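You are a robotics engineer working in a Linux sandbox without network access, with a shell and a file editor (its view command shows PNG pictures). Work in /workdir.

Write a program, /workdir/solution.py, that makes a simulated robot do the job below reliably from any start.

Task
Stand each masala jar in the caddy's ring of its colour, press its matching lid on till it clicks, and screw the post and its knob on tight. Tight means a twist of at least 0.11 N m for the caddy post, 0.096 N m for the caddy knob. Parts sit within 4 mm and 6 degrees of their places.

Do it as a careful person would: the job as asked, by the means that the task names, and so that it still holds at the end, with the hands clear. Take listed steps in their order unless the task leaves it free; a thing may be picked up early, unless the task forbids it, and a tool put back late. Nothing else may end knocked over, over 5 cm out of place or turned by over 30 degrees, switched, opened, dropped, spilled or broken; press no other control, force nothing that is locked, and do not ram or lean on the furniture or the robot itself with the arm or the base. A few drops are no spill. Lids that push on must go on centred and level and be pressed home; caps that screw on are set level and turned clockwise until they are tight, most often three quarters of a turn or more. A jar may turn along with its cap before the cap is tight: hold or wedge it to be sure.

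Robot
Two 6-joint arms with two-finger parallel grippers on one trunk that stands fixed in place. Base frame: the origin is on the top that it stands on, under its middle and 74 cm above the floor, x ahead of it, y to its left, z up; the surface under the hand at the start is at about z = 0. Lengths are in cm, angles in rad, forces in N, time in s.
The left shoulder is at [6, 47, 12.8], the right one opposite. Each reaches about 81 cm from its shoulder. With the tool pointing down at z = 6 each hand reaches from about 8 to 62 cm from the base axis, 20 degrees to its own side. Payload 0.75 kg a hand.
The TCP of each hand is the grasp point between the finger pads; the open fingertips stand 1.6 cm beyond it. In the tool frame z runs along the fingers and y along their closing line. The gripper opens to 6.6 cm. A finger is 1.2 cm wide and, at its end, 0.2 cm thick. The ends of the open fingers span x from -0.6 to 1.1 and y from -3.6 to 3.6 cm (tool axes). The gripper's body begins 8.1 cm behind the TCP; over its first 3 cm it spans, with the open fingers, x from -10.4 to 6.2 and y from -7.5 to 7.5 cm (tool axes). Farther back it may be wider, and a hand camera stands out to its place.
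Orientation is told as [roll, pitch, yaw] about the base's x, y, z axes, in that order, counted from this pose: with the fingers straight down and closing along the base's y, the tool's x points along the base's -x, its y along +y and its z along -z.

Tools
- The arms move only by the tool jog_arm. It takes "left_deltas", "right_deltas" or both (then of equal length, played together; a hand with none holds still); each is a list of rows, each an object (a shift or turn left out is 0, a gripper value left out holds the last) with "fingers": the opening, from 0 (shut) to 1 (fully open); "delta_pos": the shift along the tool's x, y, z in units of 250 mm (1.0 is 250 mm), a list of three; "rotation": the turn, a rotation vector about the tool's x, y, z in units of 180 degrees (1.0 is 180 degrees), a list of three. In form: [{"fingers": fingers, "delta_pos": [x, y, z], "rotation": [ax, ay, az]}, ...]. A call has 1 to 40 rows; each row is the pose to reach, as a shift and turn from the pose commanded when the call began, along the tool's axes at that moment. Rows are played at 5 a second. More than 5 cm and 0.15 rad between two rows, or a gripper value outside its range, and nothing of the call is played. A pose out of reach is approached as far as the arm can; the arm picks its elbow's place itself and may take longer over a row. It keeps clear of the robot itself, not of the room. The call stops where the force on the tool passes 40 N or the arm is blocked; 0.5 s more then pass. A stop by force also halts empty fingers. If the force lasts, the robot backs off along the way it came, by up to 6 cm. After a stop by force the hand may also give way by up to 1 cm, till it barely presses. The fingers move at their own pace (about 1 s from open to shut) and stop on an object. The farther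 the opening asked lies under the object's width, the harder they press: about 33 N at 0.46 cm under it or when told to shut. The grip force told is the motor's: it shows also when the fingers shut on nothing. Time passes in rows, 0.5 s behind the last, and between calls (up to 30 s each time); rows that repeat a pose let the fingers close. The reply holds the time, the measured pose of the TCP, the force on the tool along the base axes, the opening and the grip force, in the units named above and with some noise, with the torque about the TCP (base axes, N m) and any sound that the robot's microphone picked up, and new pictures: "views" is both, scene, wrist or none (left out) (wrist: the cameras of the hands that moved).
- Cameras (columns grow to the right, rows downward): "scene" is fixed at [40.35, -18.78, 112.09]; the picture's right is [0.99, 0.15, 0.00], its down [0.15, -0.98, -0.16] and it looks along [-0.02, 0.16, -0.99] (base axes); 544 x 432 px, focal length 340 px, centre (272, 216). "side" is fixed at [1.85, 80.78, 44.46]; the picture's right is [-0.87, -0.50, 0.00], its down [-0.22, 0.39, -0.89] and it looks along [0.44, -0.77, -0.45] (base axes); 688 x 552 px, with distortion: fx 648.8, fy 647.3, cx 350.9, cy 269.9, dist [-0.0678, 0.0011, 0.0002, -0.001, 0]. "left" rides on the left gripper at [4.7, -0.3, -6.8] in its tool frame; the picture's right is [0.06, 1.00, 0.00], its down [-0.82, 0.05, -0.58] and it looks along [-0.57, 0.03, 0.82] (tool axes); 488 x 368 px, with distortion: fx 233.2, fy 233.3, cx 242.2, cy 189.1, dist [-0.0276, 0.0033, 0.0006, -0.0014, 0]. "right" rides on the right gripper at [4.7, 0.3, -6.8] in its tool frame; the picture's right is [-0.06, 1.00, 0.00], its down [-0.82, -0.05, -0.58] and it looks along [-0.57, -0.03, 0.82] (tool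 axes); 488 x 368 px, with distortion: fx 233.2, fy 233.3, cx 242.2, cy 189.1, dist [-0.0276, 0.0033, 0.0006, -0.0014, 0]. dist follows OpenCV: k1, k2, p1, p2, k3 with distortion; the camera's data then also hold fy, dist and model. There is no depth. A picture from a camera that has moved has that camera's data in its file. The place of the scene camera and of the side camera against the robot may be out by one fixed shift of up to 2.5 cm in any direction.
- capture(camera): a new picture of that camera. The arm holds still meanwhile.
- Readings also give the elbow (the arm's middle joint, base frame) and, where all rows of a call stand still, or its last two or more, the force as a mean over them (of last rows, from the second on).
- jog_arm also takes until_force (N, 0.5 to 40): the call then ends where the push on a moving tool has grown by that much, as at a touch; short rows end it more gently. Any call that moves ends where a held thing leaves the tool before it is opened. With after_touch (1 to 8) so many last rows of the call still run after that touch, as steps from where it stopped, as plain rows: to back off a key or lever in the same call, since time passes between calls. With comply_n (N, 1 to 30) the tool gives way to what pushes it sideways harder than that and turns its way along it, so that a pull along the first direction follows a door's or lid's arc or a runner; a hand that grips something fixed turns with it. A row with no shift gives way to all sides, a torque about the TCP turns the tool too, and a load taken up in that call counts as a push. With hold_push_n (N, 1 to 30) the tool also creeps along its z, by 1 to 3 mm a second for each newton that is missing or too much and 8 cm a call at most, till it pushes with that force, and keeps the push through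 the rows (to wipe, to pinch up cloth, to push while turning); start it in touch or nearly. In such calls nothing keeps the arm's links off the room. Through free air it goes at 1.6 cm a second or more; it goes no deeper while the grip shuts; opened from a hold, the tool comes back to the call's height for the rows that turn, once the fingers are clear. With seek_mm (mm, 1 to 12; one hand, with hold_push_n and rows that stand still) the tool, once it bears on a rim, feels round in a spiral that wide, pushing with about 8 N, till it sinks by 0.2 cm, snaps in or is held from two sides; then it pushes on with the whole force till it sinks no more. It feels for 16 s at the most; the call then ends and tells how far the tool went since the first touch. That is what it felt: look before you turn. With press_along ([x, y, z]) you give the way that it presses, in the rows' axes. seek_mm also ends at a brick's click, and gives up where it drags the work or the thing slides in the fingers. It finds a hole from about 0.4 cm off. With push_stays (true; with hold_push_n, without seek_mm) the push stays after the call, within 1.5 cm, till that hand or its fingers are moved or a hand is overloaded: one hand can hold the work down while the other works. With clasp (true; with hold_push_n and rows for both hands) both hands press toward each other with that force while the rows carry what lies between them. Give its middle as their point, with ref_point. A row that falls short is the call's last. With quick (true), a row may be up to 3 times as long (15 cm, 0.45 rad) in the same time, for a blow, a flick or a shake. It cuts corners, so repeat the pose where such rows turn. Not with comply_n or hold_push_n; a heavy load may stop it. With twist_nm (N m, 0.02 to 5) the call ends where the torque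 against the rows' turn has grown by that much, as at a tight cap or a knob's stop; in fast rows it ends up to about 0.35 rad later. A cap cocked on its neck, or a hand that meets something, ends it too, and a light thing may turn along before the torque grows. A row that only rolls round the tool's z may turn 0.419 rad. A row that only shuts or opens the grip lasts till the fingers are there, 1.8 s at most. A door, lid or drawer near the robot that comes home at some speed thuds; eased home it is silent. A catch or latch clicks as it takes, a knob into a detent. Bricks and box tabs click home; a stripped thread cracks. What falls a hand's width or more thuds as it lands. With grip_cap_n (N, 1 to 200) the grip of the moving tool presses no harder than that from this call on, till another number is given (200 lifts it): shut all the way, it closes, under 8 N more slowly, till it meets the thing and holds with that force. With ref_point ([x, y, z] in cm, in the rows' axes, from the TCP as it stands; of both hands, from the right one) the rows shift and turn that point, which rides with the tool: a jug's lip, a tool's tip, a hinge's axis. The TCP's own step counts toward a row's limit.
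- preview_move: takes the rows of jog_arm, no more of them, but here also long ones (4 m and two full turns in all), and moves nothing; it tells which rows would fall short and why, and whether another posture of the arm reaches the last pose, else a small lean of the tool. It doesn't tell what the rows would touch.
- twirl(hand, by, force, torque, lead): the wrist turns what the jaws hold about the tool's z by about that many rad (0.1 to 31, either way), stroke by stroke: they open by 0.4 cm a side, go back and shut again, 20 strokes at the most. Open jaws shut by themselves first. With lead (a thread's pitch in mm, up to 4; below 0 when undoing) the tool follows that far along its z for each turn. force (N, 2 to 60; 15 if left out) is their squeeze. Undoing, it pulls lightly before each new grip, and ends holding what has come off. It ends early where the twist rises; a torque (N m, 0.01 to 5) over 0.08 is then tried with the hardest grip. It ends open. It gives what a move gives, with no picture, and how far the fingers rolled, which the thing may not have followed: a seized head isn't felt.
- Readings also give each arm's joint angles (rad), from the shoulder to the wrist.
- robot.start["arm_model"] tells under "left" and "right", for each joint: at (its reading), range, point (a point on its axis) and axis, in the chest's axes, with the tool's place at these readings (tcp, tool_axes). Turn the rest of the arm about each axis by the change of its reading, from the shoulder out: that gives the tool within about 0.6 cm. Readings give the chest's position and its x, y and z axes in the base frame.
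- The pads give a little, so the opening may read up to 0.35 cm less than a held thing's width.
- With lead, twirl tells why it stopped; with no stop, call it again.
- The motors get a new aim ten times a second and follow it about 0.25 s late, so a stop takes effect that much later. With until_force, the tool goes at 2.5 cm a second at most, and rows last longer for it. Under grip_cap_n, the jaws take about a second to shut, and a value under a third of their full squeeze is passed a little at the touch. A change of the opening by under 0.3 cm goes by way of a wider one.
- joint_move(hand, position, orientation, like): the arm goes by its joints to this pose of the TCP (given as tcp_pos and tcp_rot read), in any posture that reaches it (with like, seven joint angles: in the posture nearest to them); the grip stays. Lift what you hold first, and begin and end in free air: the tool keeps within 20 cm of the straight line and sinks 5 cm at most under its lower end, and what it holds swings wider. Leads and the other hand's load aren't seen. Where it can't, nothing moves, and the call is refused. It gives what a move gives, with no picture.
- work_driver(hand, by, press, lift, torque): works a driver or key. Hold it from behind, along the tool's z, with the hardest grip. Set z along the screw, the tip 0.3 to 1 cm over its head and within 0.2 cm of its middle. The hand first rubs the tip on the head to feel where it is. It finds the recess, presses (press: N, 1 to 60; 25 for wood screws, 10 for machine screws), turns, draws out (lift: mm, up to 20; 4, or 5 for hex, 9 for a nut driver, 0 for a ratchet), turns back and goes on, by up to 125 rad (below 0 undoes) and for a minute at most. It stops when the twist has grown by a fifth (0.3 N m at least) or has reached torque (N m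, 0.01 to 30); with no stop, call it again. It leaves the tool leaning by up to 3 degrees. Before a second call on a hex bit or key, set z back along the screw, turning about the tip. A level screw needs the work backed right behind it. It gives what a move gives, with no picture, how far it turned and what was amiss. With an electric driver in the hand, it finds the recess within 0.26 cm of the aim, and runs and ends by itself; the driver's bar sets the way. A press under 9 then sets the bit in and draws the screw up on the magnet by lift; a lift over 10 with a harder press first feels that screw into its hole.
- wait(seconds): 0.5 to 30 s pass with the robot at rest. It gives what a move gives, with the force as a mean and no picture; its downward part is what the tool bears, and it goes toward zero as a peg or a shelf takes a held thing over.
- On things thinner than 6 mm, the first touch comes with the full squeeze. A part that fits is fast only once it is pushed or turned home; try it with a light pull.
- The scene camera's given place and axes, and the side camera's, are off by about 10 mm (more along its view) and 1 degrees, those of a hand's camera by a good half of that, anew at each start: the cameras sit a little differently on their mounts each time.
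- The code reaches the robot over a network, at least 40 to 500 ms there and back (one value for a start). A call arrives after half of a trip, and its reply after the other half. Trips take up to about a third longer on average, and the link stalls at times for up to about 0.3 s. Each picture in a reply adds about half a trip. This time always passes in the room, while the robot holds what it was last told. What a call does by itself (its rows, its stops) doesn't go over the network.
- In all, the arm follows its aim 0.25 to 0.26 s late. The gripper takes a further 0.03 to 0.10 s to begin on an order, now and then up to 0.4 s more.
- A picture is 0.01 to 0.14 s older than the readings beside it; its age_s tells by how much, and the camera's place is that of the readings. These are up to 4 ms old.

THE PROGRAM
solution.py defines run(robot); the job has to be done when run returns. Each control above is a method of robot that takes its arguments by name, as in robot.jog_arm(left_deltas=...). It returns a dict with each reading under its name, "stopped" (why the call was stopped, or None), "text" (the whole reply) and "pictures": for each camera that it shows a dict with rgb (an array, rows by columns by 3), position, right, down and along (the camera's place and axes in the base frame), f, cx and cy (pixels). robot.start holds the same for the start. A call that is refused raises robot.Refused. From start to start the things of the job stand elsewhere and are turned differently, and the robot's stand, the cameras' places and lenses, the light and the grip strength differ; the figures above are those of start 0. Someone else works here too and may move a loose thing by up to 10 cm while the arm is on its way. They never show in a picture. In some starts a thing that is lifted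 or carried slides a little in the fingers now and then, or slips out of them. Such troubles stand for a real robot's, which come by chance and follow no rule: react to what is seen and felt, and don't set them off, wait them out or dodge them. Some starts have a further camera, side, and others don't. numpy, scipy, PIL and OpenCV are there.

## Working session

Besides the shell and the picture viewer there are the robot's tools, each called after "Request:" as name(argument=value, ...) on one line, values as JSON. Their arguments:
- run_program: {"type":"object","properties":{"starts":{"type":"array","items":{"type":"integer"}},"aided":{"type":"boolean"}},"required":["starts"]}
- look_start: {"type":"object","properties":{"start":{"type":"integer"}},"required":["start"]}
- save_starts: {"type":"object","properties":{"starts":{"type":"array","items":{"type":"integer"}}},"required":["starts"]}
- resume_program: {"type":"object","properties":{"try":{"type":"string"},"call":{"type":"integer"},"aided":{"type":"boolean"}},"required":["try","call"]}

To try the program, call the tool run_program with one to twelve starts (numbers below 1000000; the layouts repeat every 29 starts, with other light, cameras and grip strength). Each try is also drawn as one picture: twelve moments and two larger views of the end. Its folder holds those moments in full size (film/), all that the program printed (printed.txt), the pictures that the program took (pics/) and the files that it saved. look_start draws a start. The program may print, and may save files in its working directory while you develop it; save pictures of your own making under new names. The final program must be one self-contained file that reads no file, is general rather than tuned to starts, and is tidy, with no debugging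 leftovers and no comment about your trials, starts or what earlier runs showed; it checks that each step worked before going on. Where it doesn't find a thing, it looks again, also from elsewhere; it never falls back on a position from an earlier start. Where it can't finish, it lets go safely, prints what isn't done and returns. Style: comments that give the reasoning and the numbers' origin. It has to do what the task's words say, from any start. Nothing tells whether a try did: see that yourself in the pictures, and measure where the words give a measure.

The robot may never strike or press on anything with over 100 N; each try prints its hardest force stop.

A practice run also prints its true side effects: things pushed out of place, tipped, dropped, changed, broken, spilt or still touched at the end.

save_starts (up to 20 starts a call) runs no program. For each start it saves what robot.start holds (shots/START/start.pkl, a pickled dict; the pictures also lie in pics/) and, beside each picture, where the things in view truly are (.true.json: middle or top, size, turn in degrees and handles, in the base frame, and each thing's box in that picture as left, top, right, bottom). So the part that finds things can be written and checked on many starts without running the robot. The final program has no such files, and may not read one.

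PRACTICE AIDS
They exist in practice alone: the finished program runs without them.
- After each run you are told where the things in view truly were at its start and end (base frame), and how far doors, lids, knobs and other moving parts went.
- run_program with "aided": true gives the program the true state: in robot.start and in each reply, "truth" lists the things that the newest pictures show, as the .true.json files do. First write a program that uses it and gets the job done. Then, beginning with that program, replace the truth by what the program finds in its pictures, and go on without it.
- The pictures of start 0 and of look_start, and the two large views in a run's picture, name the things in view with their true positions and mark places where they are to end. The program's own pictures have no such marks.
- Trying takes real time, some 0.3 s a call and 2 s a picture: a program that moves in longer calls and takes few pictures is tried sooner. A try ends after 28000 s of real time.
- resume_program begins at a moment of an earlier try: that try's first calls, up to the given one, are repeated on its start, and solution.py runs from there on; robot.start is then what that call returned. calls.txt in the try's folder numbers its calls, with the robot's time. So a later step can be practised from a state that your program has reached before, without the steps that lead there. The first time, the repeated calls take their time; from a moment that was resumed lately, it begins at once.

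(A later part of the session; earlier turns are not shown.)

```bash
cd /workdir; awk '/trip purple lid/{c++} c>=1' runs/057_start1015/detail.txt | head -75 | cut -c1-220; echo; grep -B30 "TROUBLE in press_lid" runs/057_start1018/detail.txt | cut -c1-200
```

```text
[230 t=418.6] trip purple lid
[230 t=418.6] plan purple lid
  plan right lean -0.15 yaws 0.26 -0.13 from [ 20.214 -45.735   0.2  ] wait None
[230 t=418.6] pick right purple lid 
  [231] fit refit: d [ 0.164  0.054 -0.243] turn [0. 0. 0.] sup 0.85 n 80
  [233] steer r 0.08 t 0.09 z -0.10 ang 0.002 F [0.5, 0.3, 2.8]
  [233] fit refit: d [-0.358  0.047  0.007] turn [-0. -0. -0.] sup 0.08 n 6
[233 t=428.0] recover
[233 t=428.0] trip purple lid
[233 t=428.0] plan purple lid
  plan right lean -0.15 yaws 0.27 -0.13 from [ 19.779 -45.639  -0.043] wait None
[233 t=428.0] pick right purple lid 
  [234] fit refit: d [-0.37   0.979  0.264] turn [ 0. -0. -0.] sup 0.09 n 9
  [234] fit refit: d [ 0.081 -0.1   -0.283] turn [ 0. -0.  0.] sup 0.70 n 62
[234 t=432.5] recover
[234 t=432.5] trip purple lid
[234 t=432.5] plan purple lid
  plan right lean 0.70 yaws -2.57 1.73 from [ 18.146 -53.202  -0.083] wait [15.    0.08  0.  ]
[234 t=432.5] pick right purple lid 
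  [235] fit refit: d [-0.178 -0.063 -0.212] turn [0. 0. 0.] sup 0.77 n 78
  [237] steer r 0.59 t 0.96 z 1.32 ang 0.017 F [1.5, 1.3, 0.7]
  [237] fit refit: d [-0.005 -0.048 -0.036] turn [ 0.  0. -0.] sup 0.78 n 73
  [238] steer r 0.56 t 0.98 z -0.01 ang 0.016 F [1.1, -0.3, 0.7]
  [239] steer r 0.55 t 0.98 z -0.02 ang 0.016 F [2.0, 0.1, 1.4]
  [240] steer r 0.54 t 0.98 z -0.02 ang 0.016 F [0.3, 0.8, 0.6]
  [241] steer r 0.54 t 0.96 z -0.03 ang 0.016 F [1.7, -0.8, 0.8]
  [242] steer r 0.51 t 0.96 z 3.12 ang 0.016 F [1.3, 0.3, 1.0]
  [243] steer r 0.50 t 0.96 z 3.72 ang 0.016 F [1.3, -0.5, 0.0]
  [244] steer r 0.50 t 0.95 z 3.71 ang 0.016 F [0.8, -0.1, 1.5]
  TROUBLE in pick the fingers do not get down to the purple lid
  TROUBLE in trip the fingers do not get down to the purple lid
[244 t=452.4] recover
  TROUBLE in recover the right arm fell short of its aim
[247 t=455.7] recover
[250 t=458.5] trip purple lid
[250 t=458.5] plan purple lid
  TROUBLE in plan no hand can get at the purple lid and its seat
  TROUBLE in trip no hand can get at the purple lid and its seat
[250 t=458.5] recover
[250 t=458.5] trip red lid
[250 t=458.5] plan red lid
  plan left lean 0.00 yaws -0.83 -0.77 from [26.418 24.566  0.2  ] wait None
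[253 t=472.6] pick left red lid 
  [254] fit refit: d [-0.035  0.131  0.124] turn [ 0.  0. -0.] sup 0.81 n 80
  [256] steer r 0.03 t 0.04 z -0.13 ang 0.014 F [0.4, -0.9, 2.3]
  [256] fit refit: d [0.019 0.007 0.045] turn [ 0.  0. -0.] sup 0.81 n 70
  [257] steer r 0.07 t 0.02 z 0.12 ang 0.015 F [1.0, -0.3, 1.4]
  [258] steer r -0.02 t 0.01 z -0.03 ang 0.003 F [0.5, 0.4, 1.5]
  width 1.37 grip 31.8
[259 t=481.3] bring_over left 
  [260] load: d [-0.006  0.012 -0.027] turn [ 0.195 -0.641  0.   ] foot [0.113 0.012 3.018] at [40.504  4.308 13.777]
  [260] fit fit_caddy: d [ 0.132 -0.049  0.044] turn [0.    0.    0.165] sup 0.70 n 365
  [260] fit bring_over: d [-0.033 -0.043  0.082] turn [ 0.  0. -0.] sup 0.91 n 73
  [262] steer r -0.10 t -0.02 z 0.06 ang 0.007 F [5.7, -4.9, -0.7]
  [262] load: d [-0.046 -0.012  0.002] turn [0.081 0.609 0.   ] foot [0.067 0.    3.02 ] at [43.75  10.459  8.863]
  [262] fit fit_caddy: d [-0.118  0.134 -0.076] turn [-0.    -0.     0.086] sup 0.68 n 218
  [263] steer r 0.02 t -0.07 z 0.06 ang 0.005 F [7.9, -7.2, 0.7]
[263 t=489.0] press_lid left  
  [264] steer r 0.13 t -0.09 z 0.39 ang 0.011 F [6.3, -5.0, 2.3]
  [265] steer r 0.14 t 0.20 z 0.44 ang 0.019 F [5.7, -5.5, 6.1]
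  [266] steer r 0.10 t 0.22 z 0.48 ang 0.019 F [2.2, -2.3, 4.4]
  [267] steer r -0.06 t -0.20 z 0.13 ang 0.011 F [-2.4, 3.4, 0.4]
  [268] steer r 0.02 t -0.11 z 0.40 ang 0.014 F [1.0, -0.8, 4.8] heard: snap
  [268] steer r 0.02 t -0.11 z 0.50 ang 0.014 F [1.0, -0.8, 4.8] heard: snap
  [268] steer r 0.02 t -0.11 z 0.50 ang 0.014 F [1.0, -0.8, 4.8] heard: snap
  [268] steer r 0.02 t -0.11 z 0.50 ang 0.014 F [1.0, -0.8, 4.8] heard: snap
  [268] steer r 0.02 t -0.11 z 0.50 ang 0.014 F [1.0, -0.8, 4.8] heard: snap
  [268] steer r 0.02 t -0.11 z 0.50 ang 0.014 F [1.0, -0.8, 4.8] heard: snap
  [268] steer r 0.02 t -0.11 z 0.50 ang 0.014 F [1.0, -0.8, 4.8] heard: snap
  [268] steer r 0.02 t -0.11 z 0.50 ang 0.014 F [1.0, -0.8, 4.8] heard: snap
  [268] steer r 0.02 t -0.11 z 0.50 ang 0.014 F [1.0, -0.8, 4.8] heard: snap
  [268] steer r 0.02 t -0.11 z 0.50 ang 0.014 F [1.0, -0.8, 4.8] heard: snap
  [268] steer r 0.02 t -0.11 z 0.50 ang 0.014 F [1.0, -0.8, 4.8] heard: snap
[270 t=495.7] check_seat left red lid 
  [270] fit fit_caddy: d [-0.019 -0.022  0.004] turn [0.    0.    0.094] sup 0.67 n 375

  plan right lean 0.25 yaws 0.73 0.83 from [ 28.157 -26.996   0.2  ] wait None
[214 t=407.0] pick right yellow lid 
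  [215] fit refit: d [-0.059 -0.083  0.099] turn [-0.  0. -0.] sup 0.80 n 78
  [217] steer r 0.14 t -0.03 z -0.11 ang 0.013 F [0.7, 0.1, 2.6]
  [217] fit refit: d [-0.11  -0.096  0.194] turn [ 0. -0. -0.] sup 0.83 n 80
  [218] steer r 0.13 t -0.03 z 0.09 ang 0.015 F [0.6, -0.1, 3.1]
  [219] steer r 0.05 t -0.02 z -0.16 ang 0.007 F [-0.3, 0.8, 1.9]
  width 1.39 grip 32.9
[220 t=415.7] bring_over right 
  [221] load: d [-0.021 -0.001  0.002] turn [ 0.001 -0.235 -0.   ] foot [ 0.664 -0.001  2.956] at [52.254 -8.059 14.652]
  [221] fit fit_caddy: d [-0.321 -0.268 -0.559] turn [-0.     0.    -0.027] sup 0.64 n 244
  [221] fit bring_over: d [ 0.017 -0.056  0.064] turn [ 0. -0. -0.] sup 0.84 n 56
  [223] steer r 0.10 t -0.13 z -0.51 ang 0.018 F [8.8, 9.4, 2.7]
  [223] load: d [ 0.002 -0.004 -0.007] turn [-0.004 -0.092  0.   ] foot [ 0.666 -0.005  2.949] at [46.696 -2.541  7.695]
  [223] fit fit_caddy: d [0.276 0.245 0.489] turn [-0.    -0.     0.305] sup 0.64 n 187
  [224] steer r -0.21 t -0.17 z -0.27 ang 0.008 F [3.8, 4.2, 0.5]
  [225] steer r 0.02 t -0.19 z 0.53 ang 0.002 F [-6.9, -5.6, -1.7]
  [226] steer r -0.01 t -0.07 z -0.01 ang 0.003 F [2.9, 2.5, 1.4]
[226 t=426.2] press_lid right  
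  [227] steer r 0.16 t 0.01 z 0.46 ang 0.010 F [3.0, 3.9, 5.3]
  [228] steer r 0.21 t 0.01 z 0.47 ang 0.024 F [5.7, 6.2, 9.2]
  [229] steer r 0.19 t 0.00 z 0.49 ang 0.024 F [4.3, 4.6, 9.4]
  [230] steer r -0.09 t -0.02 z 0.51 ang 0.010 F [-4.0, -4.5, 8.7]
  [231] steer r 0.04 t 0.01 z 0.47 ang 0.015 F [-0.9, -1.8, 12.9]
  [232] steer r 0.17 t 0.01 z 0.41 ang 0.024 F [3.2, 3.1, 18.0]
  [233] steer r 0.16 t -0.01 z 0.49 ang 0.020 F [-2.9, -2.6, 15.8]
  [234] steer r 0.13 t -0.02 z 0.49 ang 0.010 F [-4.3, -4.8, 19.2]
  [235] steer r 0.21 t 0.00 z 0.49 ang 0.016 F [0.4, 0.4, 23.7]
  [236] steer r 0.28 t 0.01 z 0.47 ang 0.018 F [-3.4, -4.4, 24.5]
  [237] steer r 0.28 t 0.01 z 0.49 ang 0.018 F [2.7, 2.5, 30.3]
  TROUBLE in press_lid the yellow lid did not click
```

```bash
cd /workdir; grep -n "reach" runs/057_start*/replies.txt | cut -c1-420
```

```text
runs/057_start1015/replies.txt:237:236 t=445.9 pick jog_arm {'right_deltas': 2} | [19.57, -50.81, 8.09] [0.007, -0.686, -2.744] F[3.9, 0.1, -1.2] T[0.04, 0.1, -0.06] w3.27 g0.1 | right hand out of reach, approached as far as the arm can: row 2 (row 2: the arm would meet the robot's body; short by 2.1 cm and 0.0 rad)
runs/057_start1015/replies.txt:238:237 t=446.9 pick jog_arm {'right_deltas': 4, 'views': 'wrist'} | [19.07, -51.42, 6.91] [0.023, -0.677, -2.752] F[1.5, 1.3, 0.7] T[0.03, 0.12, -0.06] w3.27 g0.1 | right hand out of reach, approached as far as the arm can: row 2 (row 2: the arm would meet the robot's body; short by 1.5 cm and 0.017 rad)
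runs/057_start1015/replies.txt:239:238 t=447.7 pick jog_arm {'right_deltas': 1} | [19.05, -51.43, 6.9] [0.023, -0.679, -2.752] F[1.1, -0.3, 0.7] T[0.05, 0.12, -0.07] w3.27 g0.1 | right hand out of reach, approached as far as the arm can: row 1 (row 1: the arm would meet the robot's body; short by 1.0 cm and 0.017 rad)
runs/057_start1015/replies.txt:240:239 t=448.5 pick jog_arm {'right_deltas': 1} | [19.04, -51.43, 6.89] [0.023, -0.679, -2.752] F[2.0, 0.1, 1.4] T[0.02, 0.08, -0.07] w3.27 g0.0 | right hand out of reach, approached as far as the arm can: row 1 (row 1: the arm would meet the robot's body; short by 1.0 cm and 0.017 rad)
runs/057_start1015/replies.txt:241:240 t=449.3 pick jog_arm {'right_deltas': 1} | [19.03, -51.43, 6.89] [0.023, -0.679, -2.752] F[0.3, 0.8, 0.6] T[-0.03, 0.06, -0.06] w3.27 g0.1 | right hand out of reach, approached as far as the arm can: row 1 (row 1: the arm would meet the robot's body; short by 1.0 cm and 0.017 rad)
runs/057_start1015/replies.txt:242:241 t=450.0 pick jog_arm {'right_deltas': 1} | [19.02, -51.44, 6.88] [0.023, -0.679, -2.752] F[1.7, -0.8, 0.8] T[0.01, 0.11, -0.07] w3.27 g0.0 | right hand out of reach, approached as far as the arm can: row 1 (row 1: the arm would meet the robot's body; short by 1.0 cm and 0.017 rad)
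runs/057_start1015/replies.txt:243:242 t=450.8 pick jog_arm {'right_deltas': 2} | [19.0, -51.43, 6.88] [0.023, -0.679, -2.752] F[1.3, 0.3, 1.0] T[0.02, 0.08, -0.03] w3.27 g0.2 | right hand out of reach, approached as far as the arm can: row 1 (row 1: the arm would meet the robot's body; short by 1.5 cm and 0.017 rad)
runs/057_start1015/replies.txt:244:243 t=451.6 pick jog_arm {'right_deltas': 2} | [18.99, -51.43, 6.88] [0.023, -0.679, -2.752] F[1.3, -0.5, 0.0] T[0.03, 0.11, -0.05] w3.27 g0.0 | right hand out of reach, approached as far as the arm can: row 1 (row 1: the arm would meet the robot's body; short by 2.0 cm and 0.017 rad)
runs/057_start1015/replies.txt:245:244 t=452.4 pick jog_arm {'right_deltas': 2} | [18.98, -51.43, 6.87] [0.023, -0.679, -2.752] F[0.8, -0.1, 1.5] T[0.01, 0.06, -0.07] w3.27 g0.1 | right hand out of reach, approached as far as the arm can: row 1 (row 1: the arm would meet the robot's body; short by 1.9 cm and 0.035 rad)
```

```bash
cd /workdir; ls; wc -l src/*.py; cat solution.py; cat dev/res.sh; ls runs | tail -15
```

```text
dev
pics
runs
shots
solution.py
src
src_v1
start0
tmp
  109 src/a_head.py
  180 src/b_view.py
  145 src/c_shape.py
  297 src/d_arm.py
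  137 src/e_find.py
  195 src/f_bench.py
  762 src/g_job.py
 1825 total
import sys; sys.path.insert(0,'/workdir/dev')
from watch import *
def run(robot):
    rec=Rec(robot); install(rec); sol.run(rec)
#!/bin/bash
# res.sh RUN CALL: write a resuming solution.py
cat > /workdir/solution.py <<EOT
import sys; sys.path.insert(0,'/workdir/dev')
from watch import *
def run(robot):
    rec,job=resume(robot,'$1',$2); job.assemble(); job.recover(); job.park()
    print([p.name for p in job.bench.parts if p.seat is None])
EOT
054_start1006
055_start1006
056_start1006
057_start1002
057_start1005
057_start1012
057_start1013
057_start1014
057_start1015
057_start1016
057_start1017
057_start1018
057_start1019
057_start1020
057_start1021
```

```bash
cd /workdir; cat src/a_head.py src/d_arm.py
```

```text
"""Assemble the spice caddy: eight jars, their lids, then the post and its knob.

The arms' readings are off by up to 6 degrees, so each arm first calibrates itself and its camera
on the caddy.  Every part is then measured from close by before it is gripped, again in the
fingers, and once more where it was put.  Lengths are in cm, angles in rad, forces in N.
"""
import contextlib
import copy
import functools
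import itertools
import re

import cv2
import numpy as np
from scipy.optimize import least_squares, linear_sum_assignment
from scipy.spatial.transform import Rotation

UP = np.array([0.0, 0.0, 1.0])
LEVEL = np.eye(3)


class Trouble(Exception):
    """A step did not work; the message says what was seen or felt."""


# ---------------------------------------------------------------- geometry and kinematics

def turn(vector):
    """Rotation matrix (or matrices) of a rotation vector."""
    return Rotation.from_rotvec(vector).as_matrix()


def turn_vector(matrix):
    return Rotation.from_matrix(matrix).as_rotvec()


def about_y(angle):
    c, s = np.cos(angle), np.sin(angle)
    return np.array([[c, 0, s], [0, 1, 0], [-s, 0, c]])


def about_z(angle):
    c, s = np.cos(angle), np.sin(angle)
    return np.array([[c, -s, 0], [s, c, 0], [0, 0, 1]])


def heading(angle):
    return np.array([np.cos(angle), np.sin(angle), 0.0])


def bearing(vector):
    return np.arctan2(vector[1], vector[0])


def apart(a, b):
    """Horizontal distance."""
    return np.hypot(a[..., 0] - b[..., 0], a[..., 1] - b[..., 1])


def tilt(axes):
    """Angle between a thing's own z axis and the vertical."""
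    return np.arccos(np.clip(axes[2, 2], -1, 1))


def unit(vectors):
    return vectors / (np.linalg.norm(vectors, axis=-1, keepdims=True) + 1e-12)


def tipped(up):
    """The axes of a round thing that was tipped till its own z axis points along `up`."""
    return turn(unit(np.cross(UP, up)) * np.arccos(np.clip(up[2], -1, 1)))


FINGERS_DOWN = np.diag([-1.0, 1.0, -1.0])


def tool_axes(yaw, lean=0.0):
    """Fingers down, then leant by `lean` so that they point toward the heading `yaw`."""
    return about_z(yaw) @ about_y(-lean) @ FINGERS_DOWN


# Links of robot.start["arm_model"]; the upper arm is cranked forward by CRANK.
SHOULDER = {"left": np.array([6.0, 47.0, 12.8]), "right": np.array([6.0, -47.0, 12.8])}
UPPER_ARM, FOREARM, HAND, CRANK = 30.59, 30.0, 19.97, 0.1958
JOINT_LOW = np.array([-3.054, -1.815, CRANK + 0.04, -3.054, -1.83, -3.054])   # the elbow stays bent
JOINT_HIGH = np.array([3.054, 1.222, 3.107, 3.054, 2.199, 3.054])


def forward(side, q):
    """TCP position and tool axes at the joint angles q."""
    axes = about_z(q[0])
    elbow = SHOULDER[side] + axes @ about_y(q[1] + CRANK)[:, 2] * UPPER_ARM
    axes = axes @ about_y(q[1] + q[2])
    wrist = elbow + axes[:, 2] * FOREARM
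    axes = axes @ about_z(q[3]) @ about_y(q[4]) @ about_z(q[5])
    return wrist + axes[:, 2] * HAND, axes


def inverse(side, tcp, axes):
    """Joint angles, elbow up.  Beyond reach the elbow comes out straight."""
    wrist = tcp - axes[:, 2] * HAND - SHOULDER[side]
    bend = np.arccos(np.clip((wrist @ wrist - UPPER_ARM ** 2 - FOREARM ** 2)
                             / (2 * UPPER_ARM * FOREARM), -1, 1))
    rise = (np.arctan2(np.hypot(wrist[0], wrist[1]), wrist[2])
            - np.arctan2(FOREARM * np.sin(bend), UPPER_ARM + FOREARM * np.cos(bend)))
    rest = (about_z(bearing(wrist)) @ about_y(rise + bend)).T @ axes
    return np.array([bearing(wrist), rise - CRANK, bend + CRANK, np.arctan2(rest[1, 2], rest[0, 2]),
                     np.arccos(np.clip(rest[2, 2], -1, 1)), np.arctan2(rest[2, 1], -rest[2, 0])])


# ---------------------------------------------------------------- one arm and its camera

OPEN = 6.6   # the gripper's full opening
EASY_REACH, FULL_REACH = 60.15, 60.48   # shoulder to wrist with the elbow still bent by 0.25 and 0.12 rad
SAG = 2.6    # how far under its aim the hand can sink while the elbow is bent by less than 0.8 rad


class Arm:
    """An arm, driven in true poses: its readings corrected by the calibrated joint offsets."""

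    def __init__(self, robot, side):
        self.robot, self.side, self.shoulder = robot, side, SHOULDER[side]
        self.offsets = np.zeros(6)
        self.reply = robot.start
        self.aim = tcp, axes = self.reading()   # the pose last commanded, in the readings' terms
        self.adrift = False                     # whether that is in doubt
        self.picture = robot.start["pictures"][side]
        first = View(self.picture)
        self.given_mount = self.mount = (axes.T @ (first.eye - tcp), axes.T @ first.axes)
        self.parked = False
        self.errand = self.lean = None   # the part and the lean of its trip, until that has ended well
        self.white = None   # what white looks like to its camera
        self.load = None    # the part in its fingers,
        self.foot = self.load_axes = None   # and that part's foot and axes in the tool frame
        self.caddy = None   # place and axes of the caddy as this arm measures them

    def reading(self):
        return (np.array(self.reply[self.side + "_tcp_pos"]),
                Rotation.from_euler("xyz", self.reply[self.side + "_tcp_rot"]).as_matrix() @ FINGERS_DOWN)

    def to_true(self, tcp, axes):
        return forward(self.side, inverse(self.side, tcp, axes) + self.offsets)

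    def to_read(self, tcp, axes):
        """The pose to command, kept inside the joints' ranges: a row that fell short would leave
        the robot's commanded pose, from which all rows count, unknown."""
        joints = inverse(self.side, *self.within_reach(tcp, axes, FULL_REACH)) - self.offsets
        return forward(self.side, np.clip(joints, JOINT_LOW + 0.04, JOINT_HIGH - 0.04))

    @property
    def pose(self):
        return self.to_true(*self.reading())

    @property
    def opening(self):
        return self.reply[self.side + "_width"]

    @property
    def holds(self):
        return self.load is not None and self.opening > 0.3

    @property
    def push(self):
        """How hard the hand presses down, within about 3 N of friction."""
        return self.reply[self.side + "_force"][2]

    @property
    def twist(self):
        """How hard the hand has last turned clockwise, less the 0.035 N m of its roll joint's friction."""
        return -np.dot(self.reply[self.side + "_ft_torque"], self.reading()[1][:, 2]) - 0.035

    def load_points(self):
        """The rim of the held part's foot in the tool frame, as balls without radius.  A long
        part gets room to slide down."""
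        if not self.load:
            return np.zeros((0, 4))
        shape = self.load.shape
        rim = circles(min(shape.pinch + 2.5 - shape.height, 0) * UP[None], shape.radius, 8)[0]
        return np.c_[self.foot + rim @ self.load_axes.T, np.zeros(8)]

    def mount_view(self, view):
        """Give a view of this arm's camera the place that the calibration says it had."""
        view.tcp, view.tool = forward(self.side, view.joints + self.offsets)
        view.eye, view.axes = view.tcp + view.tool @ self.mount[0], view.tool @ self.mount[1]

    def view(self):
        """The hand camera's picture in the last reply."""
        self.picture = self.reply["pictures"][self.side]
        view = View(self.picture)
        view.joints = inverse(self.side, *self.reading())
        self.mount_view(view)
        view.mask_fingers(view.tcp, view.tool, self.opening)
        return view

    def own_view(self):
        """The last picture with its camera given in the tool frame, and the fingers as they are now."""
        view = View(self.picture)
        view.eye, view.axes = self.mount
        view.mask_fingers(np.zeros(3), LEVEL, self.opening)
        return view

    def match_fingers(self, views):
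        """Edges of the open fingers in the mean of some views, where the room blurs away."""
        view = View({**self.picture, "rgb": np.mean([v.rgb for v in views], 0).astype(np.uint8)})
        view.eye, view.axes = self.given_mount
        points, tangents = finger_outline(self.opening)
        inward = view.normals(points, tangents)[1]
        light = cv2.GaussianBlur(np.minimum(view.lab[..., 0], 30), (0, 0), 1.5)

        def darker_inside(shifts):
            at = view.project(points + shifts[:, None])
            return sum((sample(light, at - gap * inward) - sample(light, at + gap * inward)).mean(1)
                       for gap in (2, 5, 10, 18))

        shift, _ = climb(darker_inside, [0.8, 0.8, 0.8], rounds=9, tries=1500)
        return view, fit_outline([view], lambda eye: (points, tangents), shift, LEVEL,
                                 [1, 1, 1, 0.02, 0.02, 0.02])

    def adjust(self, views, matches, fingers=None):
        """Fit the joint offsets, the camera's mount and the caddy's pose to all edges at once."""
        place, axes = self.caddy
        # What to expect: offsets mostly in the wrist, the mount within 0.6 cm and 0.6 degrees.
        slack = np.r_[np.radians([0.5, 1, 1, 3, 3, 3]), [0.5] * 3, [0.01] * 3, 3, 3, 0.1, 0.2]

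        def misses(x):
            self.offsets = x[:6]
            self.mount = (self.given_mount[0] + x[6:9], turn(x[9:12]) @ self.given_mount[1])
            self.caddy = (place * [1, 1, 0] + x[12:15], about_z(x[15]) @ axes)
            parts = []
            for view, (points, edge, normals) in zip(views, matches):
                self.mount_view(view)
                parts.append(((view.project(self.caddy[0] + points @ self.caddy[1].T) - edge) * normals).sum(1))
            if fingers:
                view, (points, edge, normals) = fingers[0], fingers[1].matches[0]
                view.eye, view.axes = self.mount
                parts.append(3 * ((view.project(points) - edge) * normals).sum(1))
            return np.concatenate(parts + [2 * x / slack])

        best = least_squares(misses, np.zeros(16), x_scale=slack).x
        return np.sqrt(np.mean(misses(best)[:-16] ** 2))

    def steps(self, path, step):
        """One pose for each row along a path, within the rows' limits of shift and turn."""
        last, last_axes = self.aim
        poses = []
        for tcp, axes in path:
            way, swing = np.linalg.norm(tcp - last), turn_vector(last_axes.T @ axes)
            count = int(max(way / step, np.linalg.norm(swing) / 0.148)) + 1
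            poses += [(last + share * (tcp - last), last_axes @ turn(share * swing))
                      for share in np.arange(1, count + 1) / count]
            last, last_axes = tcp, axes
        return poses

    def move(self, *path, fingers=None, step=4.9, rest=0, look=False, **options):
        """Go through true poses, then stand still for `rest` rows; the view there if `look`.

        A stop that the caller has not asked for is trouble.
        """
        poses = self.steps([self.to_read(*pose) for pose in path] or [self.aim], step)
        poses += poses[-1:] * max(rest, 2 * look)   # a picture needs the arm at rest
        grip = {} if fingers is None else {"fingers": float(np.clip(fingers / OPEN, 0, 1))}
        for first in range(0, len(poses), 40):
            (start, start_axes), batch = self.aim, poses[first:first + 40]
            rows = [{"delta_pos": (start_axes.T @ (tcp - start) / 25).tolist(),
                     "rotation": (turn_vector(start_axes.T @ axes) / np.pi).tolist(), **grip}
                    for tcp, axes in batch]
            if look and first + 40 >= len(poses):
                options["views"] = "wrist"
            try:
                self.reply = self.robot.jog_arm(**{self.side + "_deltas": rows}, **options)
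            except self.robot.Refused as refusal:
                raise Trouble(f"the {self.side} arm refused a move: {refusal}") from refusal
            text, stopped = self.reply["text"], self.reply["stopped"]
            if self.errand and self.errand.shape is LID and re.search("heard.*(snap|click)", text):
                self.errand.fast = True   # also if it left the fingers in the same call
            # After a stop or a last row that fell short, the rows count from where the arm has got to.
            # A hand that presses lies far from its aim too, and may be told to lack some turn only.
            short = len(path) > 1 and np.linalg.norm(self.reading()[0] - batch[-1][0]) > 5
            lacking = re.search(rf"out of reach.* {len(batch)} \(.*", text)
            cut = stopped or short or lacking and "by 0.0 cm" not in lacking[0]
            self.aim, self.adrift = self.reading() if cut else batch[-1], bool(self.adrift or cut or lacking)
            if short and not stopped:
                raise Trouble(f"the {self.side} arm fell short of its aim")
            if stopped and "twist_nm" not in options:
                raise Trouble(f"the {self.side} arm stopped: {stopped}")
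        return self.view() if look else None

    def anchor(self):
        """Rows count from the pose last commanded, which after a stop is known only roughly, and
        0.05 rad there are 2 cm across the table.  A joint move, in free air, sets it outright."""
        self.move(*self.rise(3))
        tcp, axes = self.aim
        with contextlib.suppress(self.robot.Refused):   # it is tried again before the next travel
            self.reply = self.robot.joint_move(
                hand=self.side, position=tcp.tolist(), like=self.reply[self.side + "_joint angles"],
                orientation=Rotation.from_matrix(axes @ FINGERS_DOWN).as_euler("xyz").tolist())
            self.adrift = False

    def arc(self, first, last):
        """Poses from one to another by the joints' straight way, but no higher than a straight line."""
        ends = [inverse(self.side, *first), inverse(self.side, *last)]

        def pose(share):
            tcp, axes = forward(self.side, ends[0] + share * (ends[1] - ends[0]))
            tcp[2] = min(tcp[2], first[0][2] + share * (last[0][2] - first[0][2]))
            return tcp, axes

        shares = np.linspace(0, 1, 11)
        poses = [pose(share) for share in shares]
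        rows = np.cumsum([0] + [max(np.linalg.norm(b[0] - a[0]) / 4.4,
                                    np.linalg.norm(turn_vector(a[1].T @ b[1])) / 0.135, 1e-6)
                                for a, b in zip(poses, poses[1:])])
        return [pose(share) for share in np.interp(np.linspace(0, rows[-1], int(rows[-1]) + 2), rows, shares)[1:]]

    def swing(self, tcp, axes, **options):
        """Go to a pose along an arc; for moves above everything on the table."""
        return self.move(*self.arc(self.to_true(*self.aim), (tcp, axes)), **options)

    def at(self, point):
        """Where a point of the tool frame is now."""
        tcp, axes = self.pose
        return tcp + axes @ point

    def steer(self, point, goal, axes, **options):
        """The soft joints rest some millimetres off their aim: add what `point` of the tool frame
        is missing to `goal`, and what the tool is missing to `axes`.  Up to 3 mm too low are left
        alone, as friction that changes sides would make the arm hunt."""
        if self.load and self.load.fast and self.load.shape is LID:
            return None   # a lid that has clicked on would take its jar along
        aim, aim_axes = self.to_true(*self.aim)
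        miss, swing = goal - self.at(point), turn_vector(axes @ self.pose[1].T)
        if np.linalg.norm(swing) > 0.015:   # less than that is lost in the wrist's friction
            axes = turn(0.8 * swing) @ aim_axes
        else:
            axes = aim_axes
        miss = [0.9 * miss[0], 0.9 * miss[1], miss[2] - np.clip(miss[2], 0, 0.3)]
        return self.move((aim + aim_axes @ point + miss - axes @ point, axes), step=2, **options)

    def centre(self, point, goal, axes, within, tries=4):
        """Steer sideways only, till the point is over the goal; returns how far off it stays."""
        height = self.at(point)[2]
        for _ in range(tries):
            if apart(self.at(point), goal) > within:
                self.steer(point, np.r_[goal[:2], max(height, self.at(point)[2])], axes)
        return apart(self.at(point), goal)

    def roll(self, point, axes, angle, sink=0.0, **options):
        """Turn the tool clockwise about the vertical through a point of its frame; returns the
        angle that it got.  What the aim is set off from `axes`, to make up for sag, stays put."""
        aim, aim_axes = self.to_true(*self.aim)
        pivot, sag, roll = aim + aim_axes @ point, aim_axes @ axes.T, inverse(self.side, *self.reading())[5]

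        def pose(share):
            turned = sag @ about_z(-share * angle) @ axes
            return pivot - share * sink * UP - turned @ point, turned

        self.move(*map(pose, np.linspace(0, 1, int(abs(angle) / 0.145) + 2)[1:]), **options)
        share = 1.0
        if self.reply["stopped"]:   # a stop makes the measured pose the aim, so the sag is made up anew
            share = (inverse(self.side, *self.reading())[5] - roll) / angle
            self.move(pose(share))
        return share * angle

    def stretch(self, tcp, axes, reach=EASY_REACH):
        """How far a pose lies beyond reach (below 0: within it), measured outward."""
        wrist = tcp - axes[:, 2] * HAND - self.shoulder
        return np.hypot(wrist[0], wrist[1]) - np.sqrt(max(reach ** 2 - wrist[2] ** 2, 0))

    def within_reach(self, tcp, axes, reach=EASY_REACH):
        """The pose, drawn toward the shoulder as far as it has to be."""
        outward = heading(bearing(tcp - axes[:, 2] * HAND - self.shoulder))
        return tcp - max(self.stretch(tcp, axes, reach), 0) * outward, axes

    def rise(self, by):
        """Poses that take the fingers straight up, so that their pads hook under nothing.  Where
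        the arm is too short for that, the tool leans."""
        tcp, axes = self.pose[0], self.to_true(*self.aim)[1]
        hinge = np.cross(heading(bearing(tcp - self.shoulder)), UP)
        return [(top, turn(hinge * max(self.stretch(top, axes), 0) / HAND) @ axes)
                for top in (tcp + by / 2 * UP, tcp + by * UP)]

    def calibrate(self, place, axes):
        """Look at the empty caddy with the wrist turned and leant several ways, and adjust."""
        self.caddy, self.offsets, self.mount = (place, axes), np.zeros(6), self.given_mount
        yaw, distance = bearing(place - self.shoulder), apart(place, self.shoulder)
        views, matches = [], []
        # Distance short of the caddy, shift to the left, height, turn and lean of the tool.
        for back, aside, height, twist, lean in [(9, -4, 17.5, 1, 0), (10, 0, 18, 0, 0), (9, 4, 17.5, -1, 0),
                                                 (16, 0, 17, 0, 0.5), (20, 0, 27, 0, 0.2)]:
            tcp = (self.shoulder * [1, 1, 0] + np.clip(distance - back, 36, 51) * heading(yaw)
                   + aside * heading(yaw + np.pi / 2) + height * UP)
            view = self.swing(tcp, tool_axes(yaw + twist, lean), look=True)
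            fit = match_rings(view, *self.caddy)
            if fit.support > 0.6 and fit.count > 120:
                views.append(view)
                matches.append(fit.matches[0])
                self.adjust(views, matches)
        if len(views) < 4:
            raise Trouble(f"the {self.side} camera did not find the caddy's rings")
        fingers = self.match_fingers(views)
        error = self.adjust(views, matches, fingers)
        if fingers[1].support < 0.7 or error > 0.8:
            raise Trouble(f"the {self.side} arm's calibration does not fit its pictures")
        white_ring = circles((RINGS[COLOURS.index("white")] + RING_TOP * UP)[None], 2.0, 24)[0]
        self.white = np.median(seen_colours(views, self.caddy[0] + white_ring @ self.caddy[1].T), 0)
```

```bash
cd /workdir; cat src/f_bench.py
```

```text
# ---------------------------------------------------------------- the bench, and room to move

TRAY_RIM = 1.8   # the height of the two trays that flank the caddy
ARM_BASE = 10.4  # the radius of the base that each arm stands on


class Part:
    """One of the 18 parts: where its foot was last seen, and its seat in the caddy's frame."""

    def __init__(self, shape, colour=None):
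        self.shape, self.colour = shape, colour
        self.name = f"{colour} {shape.name}" if colour else shape.name
        self.place, self.axes = None, LEVEL
        self.seat = None    # measured once it is mounted
        self.fast = False   # clicked on or caught by its thread: it must not be lifted any more
        self.lost = False   # it fell, or was not where it had been seen
        self.blanks = []    # places where a close look did not find it
        self.barred = []    # tool axes with which the fingers did not get down to it
        self.trips = self.troubles = 0

    @property
    def pinch(self):
        return self.place + self.shape.pinch * self.axes[:, 2]

    @property
    def stands(self):
        """Whether it stands upright on the table or a tray."""
        return self.place[2] < 0.9 and tilt(self.axes) < 0.1

    def is_like(self, misses):
        """Whether a thing with these colour misses can be this part."""
        return not self.colour or misses[COLOURS.index(self.colour)] < misses.min() + 0.15

    def blanks_at(self, place):
        return sum(apart(blank, place) < 2 for blank in self.blanks)

    def miss(self, place):
        """Note that it was not at a place where it had been seen."""
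        self.blanks.append(place)
        self.lost = not self.fast

    def cylinders(self):
        """Upright cylinders that cover it: x, y, top, radius."""
        slant = np.sin(tilt(self.axes))
        return [(*(self.place + z * self.axes[:, 2] + r * slant * UP), r) for r, z in self.shape.tiers]


def hand_points(opening):
    """Points on the fingers and on the gripper's body in the tool frame, each with a radius.  High
    up they lie at most 3 cm apart, so that the thin post cannot pass between them."""
    points = []
    for mirror in (-1, 1):
        # A finger widens and thickens from its tip up: the points' x, their way out from the pad, and z.
        for xs, ways, z in [((-0.3, 0.8), [0.14], 1.62), ((-0.6, 1.1), [0.75], 0.3), ((-1.1, 1.35), [1.35], -1),
                            ((-2, 2), [0, 2.4], -3.3), ((-2.7, 0, 2.7), [0, 3], -5.5)]:
            points += [(x, mirror * (opening / 2 + way), z, 0) for x in xs for way in ways]
        # The rail, the camera on the +x side and the block on the -x side.
        rail = [(x, y, -8.1) for x in (-3, 0, 3) for y in (1.4, 4.4, 7.5)] + [(0, 7.5, -11)]
        points += [(x, mirror * y, z, 0.7) for x, y, z in [
            *rail, (6.2, 1.2, -6.2), (-7, 2.5, -10), (-10.4, 2.5, -9.5), (-12, 2.5, -14)]]
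    return np.array(points + [(0, 0, -HAND, 5)])


class Bench:
    """What stands round the arms."""

    def __init__(self, middle):
        self.caddy = self.middle = middle   # the caddy starts midway between the table's ends
        self.wall = middle[0] + 34          # as near as it can be, till it is measured
        self.parts = ([Part(shape, colour) for shape in (JAR, LID) for colour in COLOURS]
                      + [Part(POST), Part(KNOB)])

    def part(self, shape, colour=None):
        return next(part for part in self.parts if part.shape is shape and part.colour == colour)

    def base(self, part):
        """The part that this one is mounted on; None for those that stand on the caddy itself."""
        below = {LID: JAR, KNOB: POST}.get(part.shape)
        return below and self.part(below, part.colour)

    def furniture_room(self, points):
        """Distance to the walls at the table's right and back edges, and to the instruction card,
        which leans back by 35 degrees."""
        x, y, z = np.moveaxis(points - [self.wall, self.middle[1], 0], -1, 0)
        card = np.maximum.reduce([np.abs(y) - 22, 0.82 * (-21 - x) + 0.57 * z, z - 25])
        return np.minimum.reduce([62.5 + y, -x, card])

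    def is_table(self, place):
        """Whether a loose part could stand there."""
        return (self.furniture_room(place) > 0 and place[1] < self.middle[1] + 63
                and apart(place, self.caddy) > PLATE.radius + 1 and apart(place, UP) > 6
                and all(apart(place, shoulder) > ARM_BASE + 0.6 for shoulder in SHOULDER.values()))

    def could_rest(self, shape, places, ups):
        """Whether a part could rest at these places with its axis along `ups`, within 6 mm: on
        the table, a tray or the caddy, and neither in them nor in the card, whose pictures mislead."""
        lowest, off = places[..., 2] + shape.extent(ups[..., 2])[0], apart(places, self.caddy) - PLATE.radius
        return ((lowest > PLATE.height * (off < -1) - 0.6) & ((lowest < 1.2) | (off < shape.radius))
                & (self.furniture_room(places + shape.height / 2 * ups) > 0))

    def room(self, points, radii, skip, doubt=0.0):
        """Least distance of balls (along the last axis) from everything but the part `skip`.

        Round things count as upright cylinders, loose ones `doubt` wider than they are.
        """
        # x, y, top and radius of the robot's mast and the caddy,
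        posts = [(0, 0, 200, 2.5), (0, 0, 6, 5.5), (*self.caddy[:2], RING_TOP, PLATE.radius + doubt)]
        # and of the arms' bases and shoulders.
        posts += [(*s[:2], top, r) for s in SHOULDER.values() for top, r in [(7.8, ARM_BASE), (18, 6.5)]]
        posts = np.array(posts + [(*top, r + doubt) for part in self.parts
                                  if part is not skip and part.place is not None for *top, r in part.cylinders()])
        gaps = np.maximum(apart(points[..., None, :], posts) - posts[:, 3], points[..., 2:] - posts[:, 2])
        return (np.minimum(gaps.min(-1), self.furniture_room(points)) - radii).min(-1)

    def arm_room(self, arm, poses, opening, skip, doubt=0.0, load=np.zeros((0, 4))):
        """For each pose, the room round the hand, what it carries and the elbow.  With any doubt,
        the rim of a tray may be anywhere, and a stretched arm sags by more than the usual 1 cm."""
        hand, joints = hand_points(opening), [inverse(arm.side, *pose) for pose in poses]
        balls = np.vstack([hand, load])
        sags = np.interp([q[2] - CRANK for q in joints], [0.8, 1.4], [SAG - 1, 0]) * (doubt > 0)
        points = np.array([tcp - sag * UP + balls[:, :3] @ axes.T for (tcp, axes), sag in zip(poses, sags)])
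        below = (points[..., 2] - balls[:, 3]).min(1) - TRAY_RIM * (doubt > 0)
        # The elbow, whose housing stands out 7.3 cm, swings back when the hand comes near its shoulder.
        elbows = np.array([arm.shoulder + about_z(q[0]) @ about_y(q[1] + CRANK)[:, 2] * UPPER_ARM for q in joints])
        # The robot keeps the hand, as it reads it, out of a cylinder round its base (size from preview_move).
        readings = [forward(arm.side, q - arm.offsets) for q in joints]
        read = np.array([tcp + hand[:, :3] @ axes.T for tcp, axes in readings])
        guard = np.maximum(apart(read, arm.shoulder) - 11.3, read[..., 2] - 8.6).min(1)
        return np.minimum.reduce([below, self.room(points, balls[:, 3], skip, doubt), guard,
                                  self.furniture_room(elbows) - 7.3])

    def free_spot(self, part):
        """Where both arms reach and a part can wait: the bare strip in front of the caddy."""
        spots = np.mgrid[11:26, -22:23, 0:1].reshape(3, -1).T
        spots = spots[(spots[:, 0] < 18) | (np.abs(spots[:, 1]) <= 10)] + self.middle * [0, 1, 0]   # clear of the trays
        room = self.room(spots[:, None] + UP, part.shape.radius, part)
        farther = np.max([apart(spots, shoulder) for shoulder in SHOULDER.values()], 0)
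        return spots[np.argmax(np.minimum(room, 4) + 0.15 * np.minimum(room, 9) - 0.15 * farther)]


# ---------------------------------------------------------------- how to hold a part

# The last three serve to stand up a part that lies on its side.
LEANS = np.array([-0.45, -0.3, -0.15, 0, 0.06, 0.12, 0.18, 0.25, 0.35, 0.45, 0.55, 0.7, 0.85, 1.0])


def pinch_point(shape):
    """The tool frame's point that goes to a part's axis: the middle of the pads' tips, or the
    wrist's own axis for a part that is to be screwed."""
    return np.array([0.0 if shape in (POST, KNOB) else 0.25, 0, 1.2])


def grip_pose(shape, place, axes, stance=LEVEL):
    """The pose in which a tool with these axes holds a part; stance is the part's own axes."""
    return place + shape.pinch * stance[:, 2] - axes @ pinch_point(shape), axes


def headroom(shape, stance):
    """How far above their grip the fingertips are 1 cm clear of the part."""
    return shape.extent(stance[2, 2])[1] - shape.pinch * stance[2, 2] + 1.4


def look_pose(shape, place, axes, stance=LEVEL):
    """From where a part is measured before it is gripped: just above it, and 6 cm back."""
    return grip_pose(shape, place + headroom(shape, stance) * UP - 6 * axes[:, 2], axes, stance)


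def gape(width):
    """The opening with which the fingers go round a part."""
    return min(1.4 * width + 1.3, OPEN)


def grips(bench, arm, part, place, rise, stance=LEVEL):
    """For each of LEANS, the cost of the best yaw to hold the part at a place, and that yaw.

    Against the part, the tool leans about the closing line only, so that both pads meet it at
    one height.  The hand must be able to rise straight up from there by `rise`.
    """
    span = 140 if tilt(stance) < 0.5 else 180
    yaws = bearing(place - arm.shoulder) + np.radians(np.arange(-span, span + 1, 10))
    costs = np.full((len(LEANS), len(yaws)), np.inf)
    for (i, lean), (j, yaw) in itertools.product(enumerate(LEANS), enumerate(yaws)):
        tcp, axes = grip_pose(part.shape, place, stance @ tool_axes(yaw, lean), stance)
        poses = [(tcp, axes), (tcp + rise * UP, axes)]
        stretch, q = arm.stretch(*poses[1]), np.array([inverse(arm.side, *pose) for pose in poses])
        # Near a straight wrist, two joints would have to spin for a small turn of the tool.
        if stretch < 0 and ((q > JOINT_LOW + 0.12) & (q < JOINT_HIGH - 0.12)).all() and q[:, 4].min() > 0.25:
            room = min(bench.arm_room(arm, poses, gape(part.shape.width), part).min(),
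                       bench.arm_room(arm, [look_pose(part.shape, place, axes, stance)], OPEN, part)[0])
            barred = sum(np.trace(axes.T @ other) > 2.9 for other in part.barred)   # within 0.3 rad
            costs[i, j] = (4 * tilt(-axes) ** 2 + 40 * axes[2, 1] ** 2 + 0.12 * q[0, 5] ** 2 + 5 * barred
                           + 0.5 * max(stretch + 2, 0) ** 2 + 2 * max(1.5 - room, 0) ** 2 + 20 * max(0.4 - room, 0))
    return costs.min(1), yaws[costs.argmin(1)]
```

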